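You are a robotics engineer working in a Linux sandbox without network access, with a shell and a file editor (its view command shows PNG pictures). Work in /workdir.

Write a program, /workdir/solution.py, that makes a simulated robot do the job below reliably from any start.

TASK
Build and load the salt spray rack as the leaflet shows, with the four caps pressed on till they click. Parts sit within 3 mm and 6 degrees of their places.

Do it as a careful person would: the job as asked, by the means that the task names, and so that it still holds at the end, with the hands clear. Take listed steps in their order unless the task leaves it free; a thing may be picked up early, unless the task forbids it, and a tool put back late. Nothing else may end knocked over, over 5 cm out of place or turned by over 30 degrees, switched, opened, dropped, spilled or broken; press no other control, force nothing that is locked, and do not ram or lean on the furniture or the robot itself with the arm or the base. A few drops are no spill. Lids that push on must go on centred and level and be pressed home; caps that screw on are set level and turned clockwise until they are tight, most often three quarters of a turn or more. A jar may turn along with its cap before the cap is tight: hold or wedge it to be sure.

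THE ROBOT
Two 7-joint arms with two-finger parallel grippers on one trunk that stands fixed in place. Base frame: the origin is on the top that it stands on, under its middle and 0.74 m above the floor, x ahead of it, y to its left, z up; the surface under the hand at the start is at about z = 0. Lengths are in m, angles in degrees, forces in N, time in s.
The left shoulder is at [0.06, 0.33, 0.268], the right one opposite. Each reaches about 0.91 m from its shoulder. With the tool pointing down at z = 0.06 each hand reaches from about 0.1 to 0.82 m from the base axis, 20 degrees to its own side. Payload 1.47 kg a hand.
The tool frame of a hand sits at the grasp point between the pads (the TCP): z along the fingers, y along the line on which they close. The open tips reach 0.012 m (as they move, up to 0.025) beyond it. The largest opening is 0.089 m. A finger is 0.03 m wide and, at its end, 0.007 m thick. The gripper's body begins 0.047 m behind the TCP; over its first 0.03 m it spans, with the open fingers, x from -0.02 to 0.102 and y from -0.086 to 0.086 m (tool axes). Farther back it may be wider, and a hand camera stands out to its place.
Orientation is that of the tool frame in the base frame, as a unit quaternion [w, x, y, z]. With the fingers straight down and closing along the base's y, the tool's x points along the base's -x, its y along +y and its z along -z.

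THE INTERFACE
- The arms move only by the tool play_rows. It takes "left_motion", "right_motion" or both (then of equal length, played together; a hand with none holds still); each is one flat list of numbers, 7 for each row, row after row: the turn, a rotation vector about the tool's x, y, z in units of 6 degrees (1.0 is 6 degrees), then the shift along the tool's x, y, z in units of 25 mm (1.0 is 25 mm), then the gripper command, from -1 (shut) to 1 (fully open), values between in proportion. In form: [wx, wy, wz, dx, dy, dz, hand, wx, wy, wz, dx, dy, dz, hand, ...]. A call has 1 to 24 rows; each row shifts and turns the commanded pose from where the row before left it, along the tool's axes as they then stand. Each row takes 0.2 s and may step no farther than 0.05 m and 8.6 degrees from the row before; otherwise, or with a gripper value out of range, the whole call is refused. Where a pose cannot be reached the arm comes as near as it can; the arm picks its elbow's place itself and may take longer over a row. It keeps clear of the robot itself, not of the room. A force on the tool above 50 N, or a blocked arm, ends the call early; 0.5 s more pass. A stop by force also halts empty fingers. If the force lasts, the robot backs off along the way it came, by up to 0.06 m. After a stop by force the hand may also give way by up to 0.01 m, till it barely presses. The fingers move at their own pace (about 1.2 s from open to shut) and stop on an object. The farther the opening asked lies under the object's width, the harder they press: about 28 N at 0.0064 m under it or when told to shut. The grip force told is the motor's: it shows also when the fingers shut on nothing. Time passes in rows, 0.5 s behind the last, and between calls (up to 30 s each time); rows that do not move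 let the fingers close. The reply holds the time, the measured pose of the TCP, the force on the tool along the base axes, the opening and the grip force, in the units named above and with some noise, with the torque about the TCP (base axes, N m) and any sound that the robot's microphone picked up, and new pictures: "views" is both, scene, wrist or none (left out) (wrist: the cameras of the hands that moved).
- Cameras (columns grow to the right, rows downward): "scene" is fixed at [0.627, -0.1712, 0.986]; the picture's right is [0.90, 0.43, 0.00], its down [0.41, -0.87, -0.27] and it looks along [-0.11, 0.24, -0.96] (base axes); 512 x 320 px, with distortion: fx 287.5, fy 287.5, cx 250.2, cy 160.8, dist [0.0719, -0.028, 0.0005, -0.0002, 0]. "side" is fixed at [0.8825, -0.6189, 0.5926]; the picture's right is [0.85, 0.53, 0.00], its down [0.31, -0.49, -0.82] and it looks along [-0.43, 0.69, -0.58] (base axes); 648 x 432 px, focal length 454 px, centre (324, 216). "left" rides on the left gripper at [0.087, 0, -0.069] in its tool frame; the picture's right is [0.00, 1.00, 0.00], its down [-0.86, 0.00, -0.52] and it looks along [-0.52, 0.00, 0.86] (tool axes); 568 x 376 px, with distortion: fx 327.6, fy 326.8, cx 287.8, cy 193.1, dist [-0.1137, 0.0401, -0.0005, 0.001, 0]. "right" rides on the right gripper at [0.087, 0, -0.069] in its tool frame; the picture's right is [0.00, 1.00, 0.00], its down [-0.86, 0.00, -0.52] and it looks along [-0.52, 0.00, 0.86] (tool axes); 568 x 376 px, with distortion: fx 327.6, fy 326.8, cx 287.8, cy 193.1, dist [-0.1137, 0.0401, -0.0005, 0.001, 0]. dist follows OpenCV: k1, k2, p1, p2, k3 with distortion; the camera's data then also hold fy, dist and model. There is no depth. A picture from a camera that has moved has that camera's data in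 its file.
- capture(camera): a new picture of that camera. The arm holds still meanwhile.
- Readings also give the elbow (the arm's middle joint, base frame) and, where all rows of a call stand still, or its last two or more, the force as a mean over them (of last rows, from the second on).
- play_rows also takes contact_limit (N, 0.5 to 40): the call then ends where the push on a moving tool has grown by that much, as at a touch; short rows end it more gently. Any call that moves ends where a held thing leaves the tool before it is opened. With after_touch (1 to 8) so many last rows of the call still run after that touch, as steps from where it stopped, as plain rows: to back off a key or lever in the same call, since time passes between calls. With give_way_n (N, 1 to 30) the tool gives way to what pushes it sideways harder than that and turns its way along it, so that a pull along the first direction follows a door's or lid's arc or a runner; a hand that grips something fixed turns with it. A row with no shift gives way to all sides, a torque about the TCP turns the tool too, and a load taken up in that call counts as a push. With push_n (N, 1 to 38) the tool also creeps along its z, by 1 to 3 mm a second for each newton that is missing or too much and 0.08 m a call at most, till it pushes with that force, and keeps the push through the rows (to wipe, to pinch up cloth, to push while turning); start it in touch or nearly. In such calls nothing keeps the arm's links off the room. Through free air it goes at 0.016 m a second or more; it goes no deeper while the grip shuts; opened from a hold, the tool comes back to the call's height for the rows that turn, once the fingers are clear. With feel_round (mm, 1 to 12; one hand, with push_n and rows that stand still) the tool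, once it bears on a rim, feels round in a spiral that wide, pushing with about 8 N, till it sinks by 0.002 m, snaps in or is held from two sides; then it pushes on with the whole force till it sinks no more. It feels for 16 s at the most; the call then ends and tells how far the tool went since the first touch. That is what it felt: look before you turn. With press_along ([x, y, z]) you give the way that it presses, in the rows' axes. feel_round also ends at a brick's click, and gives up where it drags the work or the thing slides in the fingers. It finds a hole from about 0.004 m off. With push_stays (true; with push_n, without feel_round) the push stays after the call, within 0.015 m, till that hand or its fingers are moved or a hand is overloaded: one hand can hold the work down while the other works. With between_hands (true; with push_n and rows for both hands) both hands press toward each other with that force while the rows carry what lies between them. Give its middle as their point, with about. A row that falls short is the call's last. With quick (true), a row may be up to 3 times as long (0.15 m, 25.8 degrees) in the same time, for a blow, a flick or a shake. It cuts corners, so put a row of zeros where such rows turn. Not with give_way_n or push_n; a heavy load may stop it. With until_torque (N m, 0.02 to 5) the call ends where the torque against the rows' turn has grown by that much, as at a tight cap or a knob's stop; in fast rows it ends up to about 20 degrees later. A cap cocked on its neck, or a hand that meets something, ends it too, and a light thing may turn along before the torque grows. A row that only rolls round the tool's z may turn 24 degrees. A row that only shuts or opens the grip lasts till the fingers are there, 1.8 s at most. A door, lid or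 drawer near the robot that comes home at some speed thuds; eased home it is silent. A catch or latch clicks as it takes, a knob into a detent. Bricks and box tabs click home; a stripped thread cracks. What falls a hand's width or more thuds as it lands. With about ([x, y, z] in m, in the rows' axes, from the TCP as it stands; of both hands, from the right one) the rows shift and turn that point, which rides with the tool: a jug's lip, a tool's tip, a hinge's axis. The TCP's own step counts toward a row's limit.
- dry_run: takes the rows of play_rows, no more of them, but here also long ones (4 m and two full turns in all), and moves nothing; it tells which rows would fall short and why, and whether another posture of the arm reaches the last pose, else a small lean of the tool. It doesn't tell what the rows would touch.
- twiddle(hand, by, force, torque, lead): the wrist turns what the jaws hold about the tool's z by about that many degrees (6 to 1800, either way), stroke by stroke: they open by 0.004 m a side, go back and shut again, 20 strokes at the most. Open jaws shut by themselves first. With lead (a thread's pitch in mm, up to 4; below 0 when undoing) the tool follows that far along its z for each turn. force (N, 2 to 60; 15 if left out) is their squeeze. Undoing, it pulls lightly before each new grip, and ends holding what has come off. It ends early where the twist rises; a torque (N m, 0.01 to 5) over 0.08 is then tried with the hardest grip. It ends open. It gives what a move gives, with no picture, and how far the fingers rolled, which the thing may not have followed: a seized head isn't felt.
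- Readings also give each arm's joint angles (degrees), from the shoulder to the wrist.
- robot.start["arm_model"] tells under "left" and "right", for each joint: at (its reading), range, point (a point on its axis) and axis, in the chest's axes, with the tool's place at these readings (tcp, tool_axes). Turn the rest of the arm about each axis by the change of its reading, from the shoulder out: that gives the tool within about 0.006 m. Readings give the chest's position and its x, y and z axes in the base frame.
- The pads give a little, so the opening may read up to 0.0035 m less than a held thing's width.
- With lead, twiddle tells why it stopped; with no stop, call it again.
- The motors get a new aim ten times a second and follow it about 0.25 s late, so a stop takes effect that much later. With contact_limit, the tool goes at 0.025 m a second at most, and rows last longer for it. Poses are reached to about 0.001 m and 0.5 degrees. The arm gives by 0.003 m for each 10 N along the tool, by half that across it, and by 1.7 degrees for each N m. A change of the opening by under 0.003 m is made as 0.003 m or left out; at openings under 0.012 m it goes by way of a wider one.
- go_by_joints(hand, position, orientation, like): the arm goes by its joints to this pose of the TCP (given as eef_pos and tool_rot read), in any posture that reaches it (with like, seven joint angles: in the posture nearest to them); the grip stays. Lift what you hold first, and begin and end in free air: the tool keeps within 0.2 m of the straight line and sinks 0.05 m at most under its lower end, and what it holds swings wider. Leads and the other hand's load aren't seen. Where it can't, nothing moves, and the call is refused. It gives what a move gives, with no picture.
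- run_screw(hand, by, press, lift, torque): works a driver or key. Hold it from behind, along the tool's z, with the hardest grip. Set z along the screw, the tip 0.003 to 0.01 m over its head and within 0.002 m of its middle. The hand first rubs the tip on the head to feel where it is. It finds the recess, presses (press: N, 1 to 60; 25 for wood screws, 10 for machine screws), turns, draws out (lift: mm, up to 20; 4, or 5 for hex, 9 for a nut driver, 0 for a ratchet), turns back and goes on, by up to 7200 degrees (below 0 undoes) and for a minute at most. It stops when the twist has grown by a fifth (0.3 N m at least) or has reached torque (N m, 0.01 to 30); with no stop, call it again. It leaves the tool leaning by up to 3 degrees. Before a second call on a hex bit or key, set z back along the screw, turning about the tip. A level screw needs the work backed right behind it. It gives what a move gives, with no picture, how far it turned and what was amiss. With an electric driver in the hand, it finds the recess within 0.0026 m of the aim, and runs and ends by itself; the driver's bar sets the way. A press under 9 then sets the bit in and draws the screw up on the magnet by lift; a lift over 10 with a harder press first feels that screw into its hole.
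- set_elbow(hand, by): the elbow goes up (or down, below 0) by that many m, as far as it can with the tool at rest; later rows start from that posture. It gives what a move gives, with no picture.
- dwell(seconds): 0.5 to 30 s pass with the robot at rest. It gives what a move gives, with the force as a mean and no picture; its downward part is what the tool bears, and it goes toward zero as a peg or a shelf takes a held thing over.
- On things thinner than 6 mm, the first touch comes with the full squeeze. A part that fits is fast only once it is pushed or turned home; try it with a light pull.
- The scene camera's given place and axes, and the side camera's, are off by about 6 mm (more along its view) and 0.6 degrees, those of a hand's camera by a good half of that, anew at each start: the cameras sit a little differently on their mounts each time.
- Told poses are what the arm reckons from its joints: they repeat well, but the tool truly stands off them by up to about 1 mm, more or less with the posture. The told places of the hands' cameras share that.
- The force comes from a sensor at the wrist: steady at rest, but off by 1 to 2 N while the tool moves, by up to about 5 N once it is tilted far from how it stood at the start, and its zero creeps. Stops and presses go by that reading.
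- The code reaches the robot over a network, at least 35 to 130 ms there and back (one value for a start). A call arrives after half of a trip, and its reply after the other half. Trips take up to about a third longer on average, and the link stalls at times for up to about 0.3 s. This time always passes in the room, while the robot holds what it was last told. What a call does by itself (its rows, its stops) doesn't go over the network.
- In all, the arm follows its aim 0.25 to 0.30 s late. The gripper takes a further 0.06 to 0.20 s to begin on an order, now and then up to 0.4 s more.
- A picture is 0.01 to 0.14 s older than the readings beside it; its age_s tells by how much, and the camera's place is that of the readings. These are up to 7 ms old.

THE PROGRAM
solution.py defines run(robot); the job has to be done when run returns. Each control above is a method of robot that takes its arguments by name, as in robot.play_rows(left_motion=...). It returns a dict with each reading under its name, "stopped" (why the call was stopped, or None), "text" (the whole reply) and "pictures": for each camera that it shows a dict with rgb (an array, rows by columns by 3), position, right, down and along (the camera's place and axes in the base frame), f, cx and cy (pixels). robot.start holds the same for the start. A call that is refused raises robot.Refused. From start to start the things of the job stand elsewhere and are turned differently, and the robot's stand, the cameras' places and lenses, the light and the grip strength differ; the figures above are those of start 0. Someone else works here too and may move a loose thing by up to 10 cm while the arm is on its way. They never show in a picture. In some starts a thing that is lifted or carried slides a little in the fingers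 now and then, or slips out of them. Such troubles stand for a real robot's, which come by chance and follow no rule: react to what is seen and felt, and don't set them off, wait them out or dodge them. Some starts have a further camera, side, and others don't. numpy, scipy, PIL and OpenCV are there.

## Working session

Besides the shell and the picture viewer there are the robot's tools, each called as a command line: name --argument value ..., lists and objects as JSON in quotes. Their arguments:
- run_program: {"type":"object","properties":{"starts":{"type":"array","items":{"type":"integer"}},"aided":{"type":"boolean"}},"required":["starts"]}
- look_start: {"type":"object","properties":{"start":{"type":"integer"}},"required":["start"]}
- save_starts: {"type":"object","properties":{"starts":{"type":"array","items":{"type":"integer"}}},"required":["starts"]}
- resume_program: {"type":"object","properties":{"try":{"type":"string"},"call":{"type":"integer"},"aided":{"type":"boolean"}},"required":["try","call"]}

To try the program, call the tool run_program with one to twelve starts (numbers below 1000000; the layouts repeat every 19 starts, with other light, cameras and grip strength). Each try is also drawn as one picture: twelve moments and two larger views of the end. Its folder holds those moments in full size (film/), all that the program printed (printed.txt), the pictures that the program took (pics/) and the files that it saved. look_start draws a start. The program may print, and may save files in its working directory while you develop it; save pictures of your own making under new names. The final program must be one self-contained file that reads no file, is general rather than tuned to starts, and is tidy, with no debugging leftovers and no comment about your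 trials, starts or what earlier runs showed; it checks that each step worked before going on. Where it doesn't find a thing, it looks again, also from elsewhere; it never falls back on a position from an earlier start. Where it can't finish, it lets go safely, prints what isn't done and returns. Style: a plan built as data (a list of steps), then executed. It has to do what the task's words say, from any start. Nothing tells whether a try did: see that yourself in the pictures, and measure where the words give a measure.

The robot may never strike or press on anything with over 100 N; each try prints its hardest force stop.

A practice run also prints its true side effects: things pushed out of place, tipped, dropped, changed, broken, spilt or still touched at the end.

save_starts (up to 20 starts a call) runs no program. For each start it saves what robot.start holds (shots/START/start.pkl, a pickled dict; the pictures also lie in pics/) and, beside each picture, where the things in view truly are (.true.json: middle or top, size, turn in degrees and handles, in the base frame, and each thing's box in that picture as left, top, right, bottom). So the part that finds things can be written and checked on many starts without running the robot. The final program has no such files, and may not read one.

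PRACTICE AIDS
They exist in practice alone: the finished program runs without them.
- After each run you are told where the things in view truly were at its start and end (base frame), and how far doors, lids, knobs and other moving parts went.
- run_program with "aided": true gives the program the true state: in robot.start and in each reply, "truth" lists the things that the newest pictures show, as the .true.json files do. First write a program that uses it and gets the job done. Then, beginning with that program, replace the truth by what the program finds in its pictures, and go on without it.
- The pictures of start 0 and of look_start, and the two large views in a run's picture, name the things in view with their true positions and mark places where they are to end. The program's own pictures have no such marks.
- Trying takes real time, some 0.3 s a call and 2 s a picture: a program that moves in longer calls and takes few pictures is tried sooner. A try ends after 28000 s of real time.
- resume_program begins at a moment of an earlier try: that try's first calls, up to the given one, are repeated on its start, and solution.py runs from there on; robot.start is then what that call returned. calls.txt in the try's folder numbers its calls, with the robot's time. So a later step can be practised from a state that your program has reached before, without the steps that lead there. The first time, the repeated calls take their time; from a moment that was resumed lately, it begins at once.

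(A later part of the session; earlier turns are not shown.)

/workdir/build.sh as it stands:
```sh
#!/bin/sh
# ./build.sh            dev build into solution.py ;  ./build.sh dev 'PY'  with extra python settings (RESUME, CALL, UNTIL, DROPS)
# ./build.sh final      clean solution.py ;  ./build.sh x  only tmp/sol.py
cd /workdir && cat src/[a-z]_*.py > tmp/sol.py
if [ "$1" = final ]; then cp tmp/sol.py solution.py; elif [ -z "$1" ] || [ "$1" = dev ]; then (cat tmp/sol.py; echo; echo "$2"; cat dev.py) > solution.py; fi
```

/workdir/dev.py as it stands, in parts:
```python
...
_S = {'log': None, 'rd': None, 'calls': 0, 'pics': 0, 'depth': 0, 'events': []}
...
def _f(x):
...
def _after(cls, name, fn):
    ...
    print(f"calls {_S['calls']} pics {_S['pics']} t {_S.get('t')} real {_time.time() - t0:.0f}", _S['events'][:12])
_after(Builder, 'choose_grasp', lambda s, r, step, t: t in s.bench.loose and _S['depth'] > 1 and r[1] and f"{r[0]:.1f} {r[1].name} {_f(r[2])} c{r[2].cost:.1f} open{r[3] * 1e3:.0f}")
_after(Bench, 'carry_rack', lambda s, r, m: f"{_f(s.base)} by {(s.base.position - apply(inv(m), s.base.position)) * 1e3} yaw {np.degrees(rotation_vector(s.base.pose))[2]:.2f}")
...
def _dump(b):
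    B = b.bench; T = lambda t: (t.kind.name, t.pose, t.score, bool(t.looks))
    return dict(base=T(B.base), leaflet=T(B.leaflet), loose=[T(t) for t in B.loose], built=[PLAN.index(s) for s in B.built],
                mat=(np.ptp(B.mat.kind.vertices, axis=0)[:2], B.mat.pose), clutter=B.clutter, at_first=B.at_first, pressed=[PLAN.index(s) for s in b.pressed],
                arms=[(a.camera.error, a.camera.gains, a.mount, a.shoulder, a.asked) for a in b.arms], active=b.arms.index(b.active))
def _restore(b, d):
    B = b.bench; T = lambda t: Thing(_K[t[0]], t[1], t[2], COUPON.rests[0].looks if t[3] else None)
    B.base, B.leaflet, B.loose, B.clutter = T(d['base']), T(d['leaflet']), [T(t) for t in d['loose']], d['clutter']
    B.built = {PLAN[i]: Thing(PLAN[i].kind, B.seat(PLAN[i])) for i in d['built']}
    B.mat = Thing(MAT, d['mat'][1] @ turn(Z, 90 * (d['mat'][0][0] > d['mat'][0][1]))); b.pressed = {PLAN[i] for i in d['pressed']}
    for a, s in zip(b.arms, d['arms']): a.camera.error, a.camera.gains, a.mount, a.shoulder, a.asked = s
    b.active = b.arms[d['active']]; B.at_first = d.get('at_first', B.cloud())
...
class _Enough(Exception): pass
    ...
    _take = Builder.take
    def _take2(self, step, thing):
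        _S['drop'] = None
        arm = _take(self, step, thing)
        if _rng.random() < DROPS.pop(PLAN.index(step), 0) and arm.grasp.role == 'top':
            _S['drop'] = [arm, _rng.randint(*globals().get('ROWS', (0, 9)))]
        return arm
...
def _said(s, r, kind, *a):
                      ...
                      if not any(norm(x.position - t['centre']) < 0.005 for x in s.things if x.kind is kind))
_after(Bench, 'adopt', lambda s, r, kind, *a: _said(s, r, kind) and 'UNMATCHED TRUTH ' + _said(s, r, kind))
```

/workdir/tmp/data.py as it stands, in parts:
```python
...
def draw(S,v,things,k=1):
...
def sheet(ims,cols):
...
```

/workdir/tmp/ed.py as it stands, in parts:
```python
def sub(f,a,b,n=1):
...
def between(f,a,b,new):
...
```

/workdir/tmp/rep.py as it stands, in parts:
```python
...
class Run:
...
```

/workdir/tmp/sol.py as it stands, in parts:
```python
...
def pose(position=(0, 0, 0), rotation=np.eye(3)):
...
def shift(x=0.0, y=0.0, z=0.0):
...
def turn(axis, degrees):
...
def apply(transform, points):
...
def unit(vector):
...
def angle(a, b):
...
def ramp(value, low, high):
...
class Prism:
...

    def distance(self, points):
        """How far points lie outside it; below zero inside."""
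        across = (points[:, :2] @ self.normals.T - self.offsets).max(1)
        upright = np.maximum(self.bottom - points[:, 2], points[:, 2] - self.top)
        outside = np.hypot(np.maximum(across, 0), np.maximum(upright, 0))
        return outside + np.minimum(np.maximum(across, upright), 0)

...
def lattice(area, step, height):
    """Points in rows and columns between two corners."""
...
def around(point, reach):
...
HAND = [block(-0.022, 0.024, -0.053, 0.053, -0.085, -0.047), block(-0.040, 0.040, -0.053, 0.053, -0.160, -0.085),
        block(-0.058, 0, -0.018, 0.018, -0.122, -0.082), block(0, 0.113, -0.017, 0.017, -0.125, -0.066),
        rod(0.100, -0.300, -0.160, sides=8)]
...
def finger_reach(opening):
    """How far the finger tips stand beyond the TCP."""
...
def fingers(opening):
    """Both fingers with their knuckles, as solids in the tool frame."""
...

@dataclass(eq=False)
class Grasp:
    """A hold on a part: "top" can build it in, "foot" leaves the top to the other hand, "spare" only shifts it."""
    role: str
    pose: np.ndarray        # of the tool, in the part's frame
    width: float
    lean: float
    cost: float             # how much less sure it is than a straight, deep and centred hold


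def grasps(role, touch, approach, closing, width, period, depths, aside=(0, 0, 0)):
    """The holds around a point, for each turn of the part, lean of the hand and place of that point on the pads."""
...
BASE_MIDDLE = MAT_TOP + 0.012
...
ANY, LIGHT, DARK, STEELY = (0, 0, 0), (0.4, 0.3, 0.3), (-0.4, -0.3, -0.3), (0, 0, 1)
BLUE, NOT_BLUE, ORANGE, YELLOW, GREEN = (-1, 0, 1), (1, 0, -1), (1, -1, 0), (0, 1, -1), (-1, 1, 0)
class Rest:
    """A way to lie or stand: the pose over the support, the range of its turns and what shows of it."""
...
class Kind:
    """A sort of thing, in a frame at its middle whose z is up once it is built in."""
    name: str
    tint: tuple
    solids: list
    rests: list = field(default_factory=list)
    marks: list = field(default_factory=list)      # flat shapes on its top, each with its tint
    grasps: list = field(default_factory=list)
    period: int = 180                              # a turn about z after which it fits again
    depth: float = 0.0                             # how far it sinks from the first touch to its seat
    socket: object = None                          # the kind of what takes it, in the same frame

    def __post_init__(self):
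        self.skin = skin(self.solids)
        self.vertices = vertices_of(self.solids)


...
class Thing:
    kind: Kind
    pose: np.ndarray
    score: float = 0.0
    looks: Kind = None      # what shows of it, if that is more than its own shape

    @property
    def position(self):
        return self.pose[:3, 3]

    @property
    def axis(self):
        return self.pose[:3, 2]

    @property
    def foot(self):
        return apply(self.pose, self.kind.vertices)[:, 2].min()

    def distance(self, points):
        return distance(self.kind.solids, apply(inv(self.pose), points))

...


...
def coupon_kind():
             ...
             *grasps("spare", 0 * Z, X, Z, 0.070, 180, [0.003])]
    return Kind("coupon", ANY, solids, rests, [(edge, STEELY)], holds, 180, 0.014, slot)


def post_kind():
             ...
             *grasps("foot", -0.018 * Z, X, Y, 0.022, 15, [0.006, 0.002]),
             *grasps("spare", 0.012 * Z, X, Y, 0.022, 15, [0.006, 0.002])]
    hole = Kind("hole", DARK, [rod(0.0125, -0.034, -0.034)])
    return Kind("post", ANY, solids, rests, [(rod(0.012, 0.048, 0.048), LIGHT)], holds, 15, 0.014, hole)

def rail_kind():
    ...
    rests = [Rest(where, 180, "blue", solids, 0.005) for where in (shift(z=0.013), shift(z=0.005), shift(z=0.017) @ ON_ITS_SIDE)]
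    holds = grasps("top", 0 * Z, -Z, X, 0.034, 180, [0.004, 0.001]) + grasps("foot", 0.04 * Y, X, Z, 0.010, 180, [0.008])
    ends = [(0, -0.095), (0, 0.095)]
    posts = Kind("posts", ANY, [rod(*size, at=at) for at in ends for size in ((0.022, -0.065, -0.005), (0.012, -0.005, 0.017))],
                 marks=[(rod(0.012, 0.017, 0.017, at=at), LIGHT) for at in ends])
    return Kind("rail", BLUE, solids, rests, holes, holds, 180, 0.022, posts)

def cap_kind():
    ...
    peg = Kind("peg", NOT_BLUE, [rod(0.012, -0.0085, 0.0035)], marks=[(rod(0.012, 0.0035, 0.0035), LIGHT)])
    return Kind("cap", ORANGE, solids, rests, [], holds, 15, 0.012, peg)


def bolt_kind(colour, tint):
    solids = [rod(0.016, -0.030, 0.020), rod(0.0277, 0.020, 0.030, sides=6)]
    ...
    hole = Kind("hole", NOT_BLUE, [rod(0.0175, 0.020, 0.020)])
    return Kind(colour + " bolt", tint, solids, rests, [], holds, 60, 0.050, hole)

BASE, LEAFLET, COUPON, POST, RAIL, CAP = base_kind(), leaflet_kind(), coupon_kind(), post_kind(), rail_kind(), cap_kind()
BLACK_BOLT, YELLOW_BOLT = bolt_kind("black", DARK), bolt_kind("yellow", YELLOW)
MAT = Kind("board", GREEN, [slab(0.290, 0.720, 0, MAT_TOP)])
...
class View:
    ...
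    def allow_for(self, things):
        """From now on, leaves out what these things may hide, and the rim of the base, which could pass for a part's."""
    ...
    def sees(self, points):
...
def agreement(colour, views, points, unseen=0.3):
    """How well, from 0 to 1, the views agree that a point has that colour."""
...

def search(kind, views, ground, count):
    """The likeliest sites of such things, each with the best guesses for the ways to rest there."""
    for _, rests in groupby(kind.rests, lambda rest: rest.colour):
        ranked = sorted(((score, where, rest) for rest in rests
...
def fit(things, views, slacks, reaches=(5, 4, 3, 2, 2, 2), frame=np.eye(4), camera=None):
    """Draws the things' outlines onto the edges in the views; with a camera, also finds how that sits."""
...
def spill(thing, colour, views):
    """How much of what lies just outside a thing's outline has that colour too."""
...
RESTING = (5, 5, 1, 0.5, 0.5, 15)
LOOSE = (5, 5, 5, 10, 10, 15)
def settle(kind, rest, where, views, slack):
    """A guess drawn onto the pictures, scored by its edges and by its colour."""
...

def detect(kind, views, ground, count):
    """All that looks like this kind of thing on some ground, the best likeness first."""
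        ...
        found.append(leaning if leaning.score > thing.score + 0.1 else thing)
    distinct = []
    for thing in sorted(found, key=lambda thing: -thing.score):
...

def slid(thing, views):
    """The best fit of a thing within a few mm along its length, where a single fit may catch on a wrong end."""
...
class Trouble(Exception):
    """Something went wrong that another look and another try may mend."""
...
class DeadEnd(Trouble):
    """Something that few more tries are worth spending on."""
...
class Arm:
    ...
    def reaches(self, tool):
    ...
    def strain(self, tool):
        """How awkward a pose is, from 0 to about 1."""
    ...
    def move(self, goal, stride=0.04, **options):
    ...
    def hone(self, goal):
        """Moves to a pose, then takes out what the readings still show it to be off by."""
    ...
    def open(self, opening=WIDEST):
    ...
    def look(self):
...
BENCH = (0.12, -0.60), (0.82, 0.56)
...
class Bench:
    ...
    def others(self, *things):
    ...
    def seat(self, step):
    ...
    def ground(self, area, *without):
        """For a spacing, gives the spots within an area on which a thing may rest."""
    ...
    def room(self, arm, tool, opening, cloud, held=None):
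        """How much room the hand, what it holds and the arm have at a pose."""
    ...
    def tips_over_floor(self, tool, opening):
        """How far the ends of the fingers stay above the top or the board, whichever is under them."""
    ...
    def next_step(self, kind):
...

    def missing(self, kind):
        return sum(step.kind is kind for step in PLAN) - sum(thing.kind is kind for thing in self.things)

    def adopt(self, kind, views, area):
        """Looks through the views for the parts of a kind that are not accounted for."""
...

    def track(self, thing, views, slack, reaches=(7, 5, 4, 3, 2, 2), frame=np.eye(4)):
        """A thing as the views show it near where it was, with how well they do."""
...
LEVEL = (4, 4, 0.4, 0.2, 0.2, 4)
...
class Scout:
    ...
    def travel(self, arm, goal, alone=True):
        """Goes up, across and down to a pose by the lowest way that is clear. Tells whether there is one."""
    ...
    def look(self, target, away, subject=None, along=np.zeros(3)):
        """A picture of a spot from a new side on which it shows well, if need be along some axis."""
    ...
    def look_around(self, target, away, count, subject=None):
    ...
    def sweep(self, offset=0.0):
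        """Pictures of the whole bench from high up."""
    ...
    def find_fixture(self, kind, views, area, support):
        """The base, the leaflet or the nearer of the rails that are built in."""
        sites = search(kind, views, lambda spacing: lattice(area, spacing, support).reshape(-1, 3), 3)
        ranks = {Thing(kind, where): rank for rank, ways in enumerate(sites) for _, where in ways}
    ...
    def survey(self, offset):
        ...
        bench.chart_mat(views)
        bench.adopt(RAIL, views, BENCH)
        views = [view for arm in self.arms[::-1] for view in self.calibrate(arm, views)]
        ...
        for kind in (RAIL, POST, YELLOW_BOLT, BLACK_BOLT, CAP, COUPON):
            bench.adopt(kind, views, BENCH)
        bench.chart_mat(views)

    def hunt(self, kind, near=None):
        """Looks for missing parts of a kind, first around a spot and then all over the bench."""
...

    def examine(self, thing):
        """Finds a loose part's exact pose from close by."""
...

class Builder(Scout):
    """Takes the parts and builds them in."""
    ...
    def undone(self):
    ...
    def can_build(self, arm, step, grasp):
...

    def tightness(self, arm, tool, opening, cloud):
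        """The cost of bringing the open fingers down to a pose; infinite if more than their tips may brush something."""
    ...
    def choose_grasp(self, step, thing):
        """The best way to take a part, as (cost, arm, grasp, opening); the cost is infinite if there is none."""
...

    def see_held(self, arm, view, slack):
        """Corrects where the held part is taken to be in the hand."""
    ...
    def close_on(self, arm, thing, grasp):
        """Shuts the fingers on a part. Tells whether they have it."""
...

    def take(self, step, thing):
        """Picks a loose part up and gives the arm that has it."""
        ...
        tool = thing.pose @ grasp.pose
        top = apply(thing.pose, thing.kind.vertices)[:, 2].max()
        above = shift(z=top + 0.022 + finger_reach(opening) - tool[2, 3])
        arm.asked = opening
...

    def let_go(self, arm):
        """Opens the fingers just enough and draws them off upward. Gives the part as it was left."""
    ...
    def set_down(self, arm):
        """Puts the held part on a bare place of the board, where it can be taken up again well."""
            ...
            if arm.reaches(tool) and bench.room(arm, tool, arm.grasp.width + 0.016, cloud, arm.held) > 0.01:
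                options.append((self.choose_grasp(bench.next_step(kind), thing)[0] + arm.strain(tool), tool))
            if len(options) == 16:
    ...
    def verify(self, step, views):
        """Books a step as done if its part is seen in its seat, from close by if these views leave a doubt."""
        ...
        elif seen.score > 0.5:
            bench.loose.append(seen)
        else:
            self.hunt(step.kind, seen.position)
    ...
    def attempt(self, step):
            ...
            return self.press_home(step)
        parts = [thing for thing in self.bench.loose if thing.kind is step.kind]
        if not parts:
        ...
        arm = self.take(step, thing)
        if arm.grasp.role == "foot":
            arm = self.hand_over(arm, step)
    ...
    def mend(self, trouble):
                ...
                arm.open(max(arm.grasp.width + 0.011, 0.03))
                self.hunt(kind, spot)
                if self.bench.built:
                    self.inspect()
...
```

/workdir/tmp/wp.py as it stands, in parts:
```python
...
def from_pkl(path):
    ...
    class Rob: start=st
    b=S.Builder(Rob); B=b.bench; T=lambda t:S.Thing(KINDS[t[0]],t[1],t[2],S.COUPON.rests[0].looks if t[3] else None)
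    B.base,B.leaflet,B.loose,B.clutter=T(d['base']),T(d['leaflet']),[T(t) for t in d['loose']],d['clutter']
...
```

```bash
cd /workdir && cp -r src tmp/src_021 && cat > tmp/e1.py <<'E'
from ed import *
# ---- parts
sub('B','''@dataclass(eq=False)
class Kind:''','''def tumbles(solids, colour, tilts, pitches=(0,), grid=0.004):
    """The slants at which a fallen thing may lean on others, as rests about its middle."""
    return [Rest(turn(Y, tilt) @ turn(X, pitch), 360, colour, solids, grid) for tilt, pitch in product(tilts, pitches)]


@dataclass(eq=False)
class Kind:''')
sub('B','''    socket: object = None                          # the kind of what takes it, in the same frame
''','''    socket: object = None                          # the kind of what takes it, in the same frame
    tumbles: list = field(default_factory=list)
    least: float = 0.42                            # the lowest score that it gets from close by
''')
sub('B','''[(edge, STEELY)], holds, 180, 0.014, slot)''','''[(edge, STEELY)], holds, 180, 0.014, slot, tumbles(solids, "grey", (45, 70), (0, 90)))''')
sub('B','''             *grasps("spare", 0.012 * Z, X, Y, 0.022, 15, [0.006, 0.002])]''','''             *grasps("spare", 0.012 * Z, X, Y, 0.022, 15, [0.006, 0.002]),
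             *grasps("spare", 0.043 * Z, X, Y, 0.012, 15, [0.005]),
             *grasps("spare", -0.051 * Z, X, Y, 0.012, 15, [0.005], aside=-0.004 * Z)]''')
sub('B','''LIGHT)], holds, 15, 0.014, hole)''','''LIGHT)], holds, 15, 0.014, hole, tumbles(solids, "white", range(10, 180, 20)))''')
sub('B','''    holds = grasps("top", 0 * Z, -Z, X, 0.034, 180, [0.004, 0.001]) + grasps("foot", 0.04 * Y, X, Z, 0.010, 180, [0.008])
''','''    holds = [*grasps("top", 0 * Z, -Z, X, 0.034, 180, [0.004, 0.001]),
             *grasps("foot", 0.04 * Y, X, Z, 0.010, 180, [0.008]),
             *(grasp for y in (0.035, 0.07, 0.1) for grasp in grasps("spare", y * Y, -Z, X, 0.034, 180, [0.003]))]
''')
sub('B','''holds, 180, 0.022, posts)''','''holds, 180, 0.022, posts, tumbles(solids, "blue", (0, 45, 135), (0, 12, 24), 0.006))''')
sub('B','''holds, 15, 0.012, peg)''','''holds, 15, 0.012, peg, tumbles(solids, "orange", (0, 45, 90), grid=0.003))''')
sub('B','def bolt_kind(colour, tint):','def bolt_kind(colour, tint, least):')
sub('B','''holds, 60, 0.050, hole)''','''holds, 60, 0.050, hole, tumbles(solids, colour, range(10, 180, 20)), least)''')
sub('B','bolt_kind("black", DARK), bolt_kind("yellow", YELLOW)','bolt_kind("black", DARK, 0.42), bolt_kind("yellow", YELLOW, 0.25)')
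# ---- vision
sub('C','def search(kind, views, ground, count):','def search(kind, all_rests, views, ground, count):')
sub('C','groupby(kind.rests, lambda','groupby(all_rests, lambda')
between('C','def detect(','    distinct = []','''def detect(kind, rests, views, ground, count, slack=RESTING):
    """All that looks like this kind of thing in these rests on some ground."""
    for ways in search(kind, rests, views, ground, count):
        fits = [(settle(kind, rest, where, views, slack), rest) for rest, where in ways]
        thing, rest = max(fits, key=lambda pair: pair[0].score)
        leaning = settle(kind, rest, thing.pose, views, LOOSE)
        yield leaning if leaning.score > thing.score + 0.1 else thing


''')
between('C','    distinct = []','def slid(','')
# ---- bench
between('E','    def adopt(self','    def track(self','''    def likenesses(self, kind, views, area, count, *without, fallen=False):
        """What may be loose parts of a kind within an area, the best first. Fallen ones may also lean anywhere."""
        def space(spacing):
            return np.vstack([lattice(np.clip(area, *BENCH), spacing, z).reshape(-1, 3) for z in np.arange(0.012, 0.12, 0.005)])

        known, distinct = self.others(*without), []
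        for view in views:
            view.allow_for(known)
        found = list(detect(kind, kind.rests, views, self.ground(area, *without), count))
        if fallen and not any(thing.score > 0.75 for thing in found):
            found += detect(kind, kind.tumbles, views, space, count, LOOSE)
        for thing in sorted(found, key=lambda thing: -thing.score):
            if not any(map(thing.overlaps, known + distinct)):
                distinct.append(thing)
        return distinct

    def adopt(self, kind, views):
        """Looks through the views for the parts of a kind that are not accounted for."""
        found = self.likenesses(kind, views, BENCH, 2 * self.missing(kind) + 2)
        self.loose += [thing for thing in found[:self.missing(kind)] if thing.score > 0.3]

    def recognise(self, thing, views):
        """A loose part as the views show it at or near its place, or None."""
        found = self.likenesses(thing.kind, views, around(thing.position, 0.035), 2, thing, fallen=thing.looks is None and thing.fallen)
        unmoved = Thing(thing.kind, thing.pose, looks=thing.looks)
        if not found or found[0].score < 0.6:
            fit([unmoved], views, (3, 3, 3, 6, 6, 10), (7, 5, 4, 3, 2, 2))
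            found += [unmoved] if unmoved.score > 0.6 else []
        best = max(found, key=lambda seen: seen.score, default=None)
        return slid(best, views) if best and best.score > thing.kind.least else None

''')
sub('E',', fallen=thing.looks is None and thing.fallen)',', fallen=thing.fallen)')
sub('B','''    looks: Kind = None      # what shows of it, if that is more than its own shape
''','''    looks: Kind = None      # what shows of it, if that is more than its own shape
    fallen: bool = False
''')
sub('E','''    def missing(self, kind):''','''    def in_the_way(self, step):
        """The loose parts that lie where the part of a step has to go."""
        way = np.vstack([apply(shift(z=lift) @ self.seat(step), step.kind.skin[:200]) for lift in (0, step.kind.depth, 0.08)])
        return [thing for thing in self.loose if thing.distance(way).min() < 0.01]

    def missing(self, kind):''')
# ---- scout
sub('F','search(kind, views, lambda','search(kind, kind.rests, views, lambda')
sub('F','bench.adopt(RAIL, views, BENCH)','bench.adopt(RAIL, views)')
sub('F','''            bench.adopt(kind, views, BENCH)
        bench.chart_mat''','''            bench.adopt(kind, views)
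        bench.chart_mat''')
between('F','    def hunt(self','    def examine(self','''    def scans(self, near):
        """Sets of pictures, each with the area that it shows: around a spot first, then all over the bench."""
        for away, reach in ((0.30, 0.14), (0.40, 0.22)):
            yield self.look_around(near * (1, 1, 0), away, 3), around(near, reach)
        yield self.sweep(0.02), BENCH
        for spot in (self.bench.mat.position + y * Y for y in (0, -0.26, 0.26)):
            yield self.look_around(spot, 0.34, 4), around(spot, 0.2)

    def hunt(self, kind, near):
        """Finds a missing part. What only faintly looks like it gets a look from close by."""
        bench, checked = self.bench, []
        if bench.missing(kind) <= 0:
            return
        for views, area in self.scans(near):
            for thing in bench.likenesses(kind, views, area, 4, fallen=area is not BENCH)[:3]:
                if thing.score > 0.15 and not any(map(thing.overlaps, checked)):
                    thing.fallen = True
                    with suppress(Trouble):
                        self.examine(thing)
                        return bench.loose.append(thing)
                    checked.append(thing)
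        raise DeadEnd(f"a {kind.name} is nowhere to be seen")

''')
# ---- builder
between('G','    def tightness(self','    def see_held(self','''    def tightness(self, arm, tool, opening, way, cloud):
        """The cost of bringing the open fingers to a pose by some way; infinite if more than their tips may brush something."""
        over, rooms = self.bench.tips_over_floor(tool, opening), []
        for back, least in ((0 * way, -0.003), (0.03 * way, 0.003), (0.07 * way, 0.003), (0.07 * way + 0.04 * Z, 0.003)):
            if over < -0.002 or (room := self.bench.room(arm, pose(back) @ tool, opening, cloud)) < least:
                return np.inf
            rooms.append(room)
        return 1.5 * ramp(min(rooms), 0.012, 0) + 5 * ramp(min(rooms), 0.001, -0.003) + 3 * ramp(over, 0, -0.002)

    def approaches(self, thing, grasp, cloud):
        """The ways by which the fingers can come to a hold and take the part out: from above or, if they slant, from the side."""
        tool, skin = thing.pose @ grasp.pose, apply(thing.pose, thing.kind.skin[:200])
        closing, backward = tool[:3, 1], -tool[:3, 2] * (1, 1, 0)
        if distance(HAND + fingers(grasp.width + 0.004), apply(inv(tool), skin)).min() > -0.001:
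            for way, cost in [(Z, 0)] + [(unit(backward) + 0.3 * Z, 1.5)] * (norm(backward) > 0.35):
                way = unit(way - closing * (way @ closing))
                if all(thing.distance(cloud - back * way).min() > -0.003 for back in (0.015, 0.03, 0.05, 0.07)):
                    yield way, cost

    def choose_pick(self, thing):
        """The best way to take a part; its cost is infinite if there is none."""
        cloud, step, options, best = self.bench.cloud(thing), self.bench.next_step(thing.kind), [], Pick()
        cloud = np.vstack([cloud[norm(cloud - thing.position, axis=1) < 0.3], -Z])
        close = cloud[thing.distance(cloud) < max(0.075, thing.distance(cloud).min() + 0.001)]
        tools = thing.pose @ np.array([grasp.pose for grasp in thing.kind.grasps])
        for grasp, tool, tilt in zip(thing.kind.grasps, tools, angle(tools[:, :3, 2], -Z)):
            if tilt < 62:
                cost = {"top": 0, "foot": 3, "spare": 6}[grasp.role] + grasp.cost + tilt / 25 + 2 * (tilt > 50)
                cost += 2 * sum(norm(tool[:3, 3] - bad[:3, 3]) < 0.02 and abs(tool[:3, 1] @ bad[:3, 1]) > 0.8 for bad in self.blocked)
                options += [(cost + norm(tool[:3, 3] - arm.shoulder) + 0.1 * (arm is not self.active), arm, grasp, tool)
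                            for arm in self.arms]
        for cost, arm, grasp, tool in sorted(options, key=lambda option: option[0]):
            if cost < best.cost and arm.reaches(tool) and arm.reaches(shift(z=0.04) @ tool):
                cost += arm.strain(tool) + 2 * (grasp.role == "top" and not self.can_build(arm, step, grasp))
                for (way, detour), (spare, narrow) in product(self.approaches(thing, grasp, close), ((0.016, 0), (0.008, 0.6))):
                    if (total := cost + detour + narrow) < best.cost:
                        total += self.tightness(arm, tool, grasp.width + spare, way, cloud)
                        best = min(best, Pick(total, arm, grasp, grasp.width + spare, way), key=lambda pick: pick.cost)
        return best

''')
sub('G','''class Builder(Scout):''','''@dataclass
class Pick:
    """A way to take a loose part."""
    cost: float = np.inf
    arm: Arm = None
    grasp: Grasp = None
    opening: float = 0.0
    way: np.ndarray = None      # the direction from which the fingers come, and in which they leave


class Builder(Scout):''')
between('G','    def take(self','    def let_go(self','''    def take(self, thing):
        """Picks a loose part up and gives the arm that has it."""
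        pick = self.choose_pick(thing)
        arm, grasp, way = pick.arm, pick.grasp, pick.way
        if not arm:
            raise DeadEnd(f"there is no room to take the {thing.kind.name}")
        tool, from_above = thing.pose @ grasp.pose, way[2] > 0.6
        back = pose(way * (thing.top + 0.022 + finger_reach(pick.opening) - tool[2, 3] if from_above else 0.07))
        arm.asked = pick.opening
        if not self.travel(arm, back @ tool):
            self.blocked.append(tool)
            raise Trouble(f"there is no way to the {thing.kind.name}")
        view = arm.look()
        seen = self.bench.track(thing, [view], LEVEL)
        if view.sees(apply(thing.pose, thing.kind.skin)).mean() > 0.3:
            if seen.score < 0.35 or norm(seen.position - thing.position) > 0.004:
                raise Trouble(f"the {thing.kind.name} has moved")
            thing.pose = seen.pose
        tool = thing.pose @ grasp.pose
        arm.hone(back @ tool)
        arm.move(tool, contact_limit=4)
        arrived = (arm.measured - tool)[:3, 3] @ way < 0.0025
        if arrived and thing.kind is COUPON and grasp.role != "top":
            arm.move(shift(z=-0.003) @ tool)        # unless the tips bear on the support, they ride up on so flat a thing
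        if not (arrived and self.close_on(arm, thing, grasp)):
            arm.open(pick.opening)
            arm.move(back @ tool)
            self.blocked.append(tool)
            raise Trouble(f"the fingers did not get hold of the {thing.kind.name}")
        self.bench.loose.remove(thing)
        arm.move((pose(0.018 * way) if from_above else back) @ arm.at, 0.01)
        return arm

''')
sub('B','''    def distance(self, points):
        return distance(self.kind''','''    @property
    def top(self):
        return apply(self.pose, self.kind.vertices)[:, 2].max()

    def distance(self, points):
        return distance(self.kind''')
sub('G','''        top = apply(thing.pose, thing.kind.vertices)[:, 2].max()
        arm.move(shift(z=max(top + 0.045''','''        arm.move(shift(z=max(thing.top + 0.045''')
sub('G','self.choose_grasp(bench.next_step(kind), thing)[0]','self.choose_pick(thing).cost')
between('G','        parts = [thing for thing in self.bench.loose','        if arm.grasp.role == "foot":','''        parts = self.bench.in_the_way(step) or [thing for thing in self.bench.loose if thing.kind is step.kind]
        if not parts:
            return self.verify(step, [])
        thing = min(parts, key=lambda thing: self.choose_pick(thing).cost - thing.score / 2 - 8 * self.bench.by_the_rack(thing))
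        self.examine(thing)
        arm = self.take(thing)
        if thing.kind is not step.kind:
            return self.set_down(arm)
''')
sub('E','''    def in_the_way(self''','''    def by_the_rack(self, thing):
        """Whether a part has fallen where it gets harder to take as the rack grows."""
        return thing.fallen and self.base.distance(thing.position[None] * (1, 1, 0) + BASE_MIDDLE * Z)[0] < 0.03

    def in_the_way(self''')
sub('G','''                self.hunt(kind, spot)
''','''                step = self.bench.next_step(kind)
                if norm((spot - self.bench.seat(step)[:3, 3])[:2]) < 0.01:
                    self.verify(step, [])
                self.hunt(kind, spot)
''')
sub('G','''            bench.loose.append(seen)
''','''            bench.loose.append(replace(seen, fallen=True))
''')
# ---- dev
D='/workdir/dev.py'
sub(D,'''_after(Builder, 'choose_grasp', lambda s, r, step, t: t in s.bench.loose and _S['depth'] > 1 and r[1] and f"{r[0]:.1f} {r[1].name} {_f(r[2])} c{r[2].cost:.1f} open{r[3] * 1e3:.0f}")''',
'''_after(Builder, 'choose_pick', lambda s, r, t: t in s.bench.loose and _S['depth'] > 1 and r.arm and f"{r.cost:.1f} {r.arm.name} {_f(r.grasp)} c{r.grasp.cost:.1f} w{r.grasp.width * 1e3:.0f} open{r.opening * 1e3:.0f} way{np.round(r.way, 1)}")
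_after(Bench, 'likenesses', lambda s, r, kind, views, area, count, *w, **k: not w and k and _f(views) + ' ' + _f(r[:3]) + ' TRUTH ' + _said(s, r, kind))''')
sub(D,'''    def _take2(self, step, thing):
        _S['drop'] = None
        arm = _take(self, step, thing)
''','''    def _take2(self, thing):
        _S['drop'] = None
        arm = _take(self, thing); step = self.undone[0]
''')
sub(D,"T = lambda t: (t.kind.name, t.pose, t.score, bool(t.looks))","T = lambda t: (t.kind.name, t.pose, t.score, bool(t.looks), t.fallen)")
sub(D,"COUPON.rests[0].looks if t[3] else None)","COUPON.rests[0].looks if t[3] else None, t[4:] == (True,))")
sub(D,"_after(Bench, 'adopt', lambda s, r, kind, *a: _said(s, r, kind) and 'UNMATCHED TRUTH ' + _said(s, r, kind))","")
sub('/workdir/tmp/wp.py',"S.COUPON.rests[0].looks if t[3] else None)","S.COUPON.rests[0].looks if t[3] else None,t[4:]==(True,))")
E
cd tmp && python3 e1.py && cd .. && ./build.sh x && cd tmp && cat > t34.py <<'E'
from wp import *
import time
def test(kind,run,pk,groups,truth,reach=0.14):
    R=Run(run); b=from_pkl(R.d+'/'+pk); B=b.bench
    for ns in groups:
        vs=[R.view(n) for n in ns]
        B.loose=[t for t in B.loose if t.score>0.45 and np.linalg.norm(t.position*1e3-truth)>15]
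        t0=time.time()
        f=B.likenesses(kind,vs,S.around(np.array(truth)/1e3,reach),4,fallen=True)
        print(run,ns[:3],len(ns),f'{time.time()-t0:.0f}s',[f"{np.round(t.position*1e3)} t{S.angle(t.axis,S.Z):.0f} s{t.score:.2f}" for t in f[:3]],'truth',truth)
def groups(run,lo,hi):
    ns=[n for n in sorted(Run(run).files) if lo<n<=hi]; return [g for g in (ns[:3],ns[3:6]) if g]
if __name__=='__main__':
    test(S.POST,'021_start155','b_0241.pkl',groups('021_start155',167,227),(352,-120,82))
    test(S.POST,'021_start164','b_0677.pkl',groups('021_start164',656,677),(415,-123,41))
    test(S.POST,'021_start152','b_0375.pkl',groups('021_start152',337,362),(486,-140,21))
    test(S.COUPON,'019_start142','b_0143.pkl',groups('019_start142',86,143),(398,94,20))
    test(S.COUPON,'019_start139','b_0095.pkl',groups('019_start139',85,111),(421,269,21))
    test(S.BLACK_BOLT,'019_start151','b_0646.pkl',groups('019_start151',613,637),(320,167,18))
    test(S.RAIL,'019_start133',sorted(glob.glob('../runs/019_start133/b_04*'))[0].split('/')[-1],groups('019_start133',367,400),(461,67,39))
E
OMP_NUM_THREADS=1 python3 t34.py
```

```text
021_start155 [171, 176, 179] 3 3s ['[ 333. -258.   39.] t124 s0.45', '[ 344. -226.   21.] t126 s0.39', '[ 340. -172.  109.] t129 s0.30'] truth (352, -120, 82)
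021_start155 [183, 186, 190] 3 4s ['[ 365. -264.   45.] t135 s0.60', '[ 361. -211.   44.] t131 s0.36', '[ 394. -209.  104.] t131 s0.30'] truth (352, -120, 82)
021_start164 [660, 663, 667] 3 4s ['[ 414. -123.   41.] t121 s0.95', '[414. -17.  86.] t153 s0.27', '[438. -30.  44.] t90 s0.11'] truth (415, -123, 41)
021_start164 [670, 674, 677] 3 5s ['[ 415. -123.   41.] t121 s0.99', '[ 438. -262.   51.] t137 s0.38'] truth (415, -123, 41)
021_start152 [343, 346, 352] 3 1s ['[ 486. -140.   21.] t90 s0.81', '[ 446. -104.   45.] t90 s0.04'] truth (486, -140, 21)
021_start152 [355, 358, 362] 3 0s ['[ 486. -139.   21.] t90 s0.83', '[ 487. -115.   46.] t90 s0.13'] truth (486, -140, 21)
019_start142 [90, 95, 98] 3 1s ['[398.  93.  22.] t92 s1.00', '[518. 183.  45.] t0 s0.31', '[345. 169.  45.] t0 s0.14'] truth (398, 94, 20)
019_start142 [102, 105, 109] 3 3s ['[399.  94.  21.] t91 s0.91', '[294. 207.  32.] t5 s0.28', '[358. -36.  69.] t0 s0.13'] truth (398, 94, 20)
019_start139 [89, 92, 95] 3 3s ['[421. 268.  21.] t73 s0.85', '[284. 244.  35.] t0 s0.20', '[357. 406.  35.] t0 s0.19'] truth (421, 269, 21)
019_start139 [99, 105, 110] 3 3s ['[419. 267.  17.] t98 s0.64', '[313. 246.  35.] t0 s0.30', '[358. 333.  35.] t0 s0.03'] truth (421, 269, 21)
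019_start151 [617, 622, 625] 3 3s ['[419. 122.  23.] t126 s0.54', '[392. 115.  67.] t112 s0.40', '[421. 184.  29.] t126 s0.39'] truth (320, 167, 18)
019_start151 [629, 632, 637] 3 3s ['[320. 169.  16.] t92 s0.82', '[413. 187.  30.] t134 s0.44', '[333. 296. 104.] t96 s0.38'] truth (320, 167, 18)
019_start133 [371, 374, 378] 3 1s ['[461.  66.  39.] t0 s0.89'] truth (461, 67, 39)
019_start133 [382, 386, 389] 3 1s ['[461.  66.  39.] t0 s0.94', '[606.  -1.  29.] t76 s0.82'] truth (461, 67, 39)
```

```bash
cd /workdir/tmp && cat > t35.py <<'E'
from wp import *
R=Run('021_start155'); b=from_pkl(R.d+'/b_0241.pkl'); B=b.bench
B.loose=[t for t in B.loose if t.score>0.45]
o=[]
for ns in ((171,176,179),(183,186,190)):
    vs=[R.view(n) for n in ns]
    for v in vs: v.allow_for(B.things)
    t=S.Thing(S.POST,S.shift(.352,-.12,.082)); S.fit([t],vs,S.RESTING)
    rest=S.POST.rests[0]
    print(t.position*1e3,t.score,S.agreement('white',vs,S.apply(t.pose@S.inv(rest.pose),rest.inside)).mean(),S.spill(t,'white',vs))
    for v in vs:
        d=np.linalg.norm(v.pose[:3,3]-t.position); o.append(draw(v,[t],d/0.13,(t.position,400,300)))
sheet(o,3)
E
python3 t35.py
```

```text
[ 351.1 -120.    82.1] 0.7407407407407407 0.54034257 0.4330788301974535
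[ 351.  -120.    82.1] 0.8339237052645884 0.6455627 0.429396302887687
```

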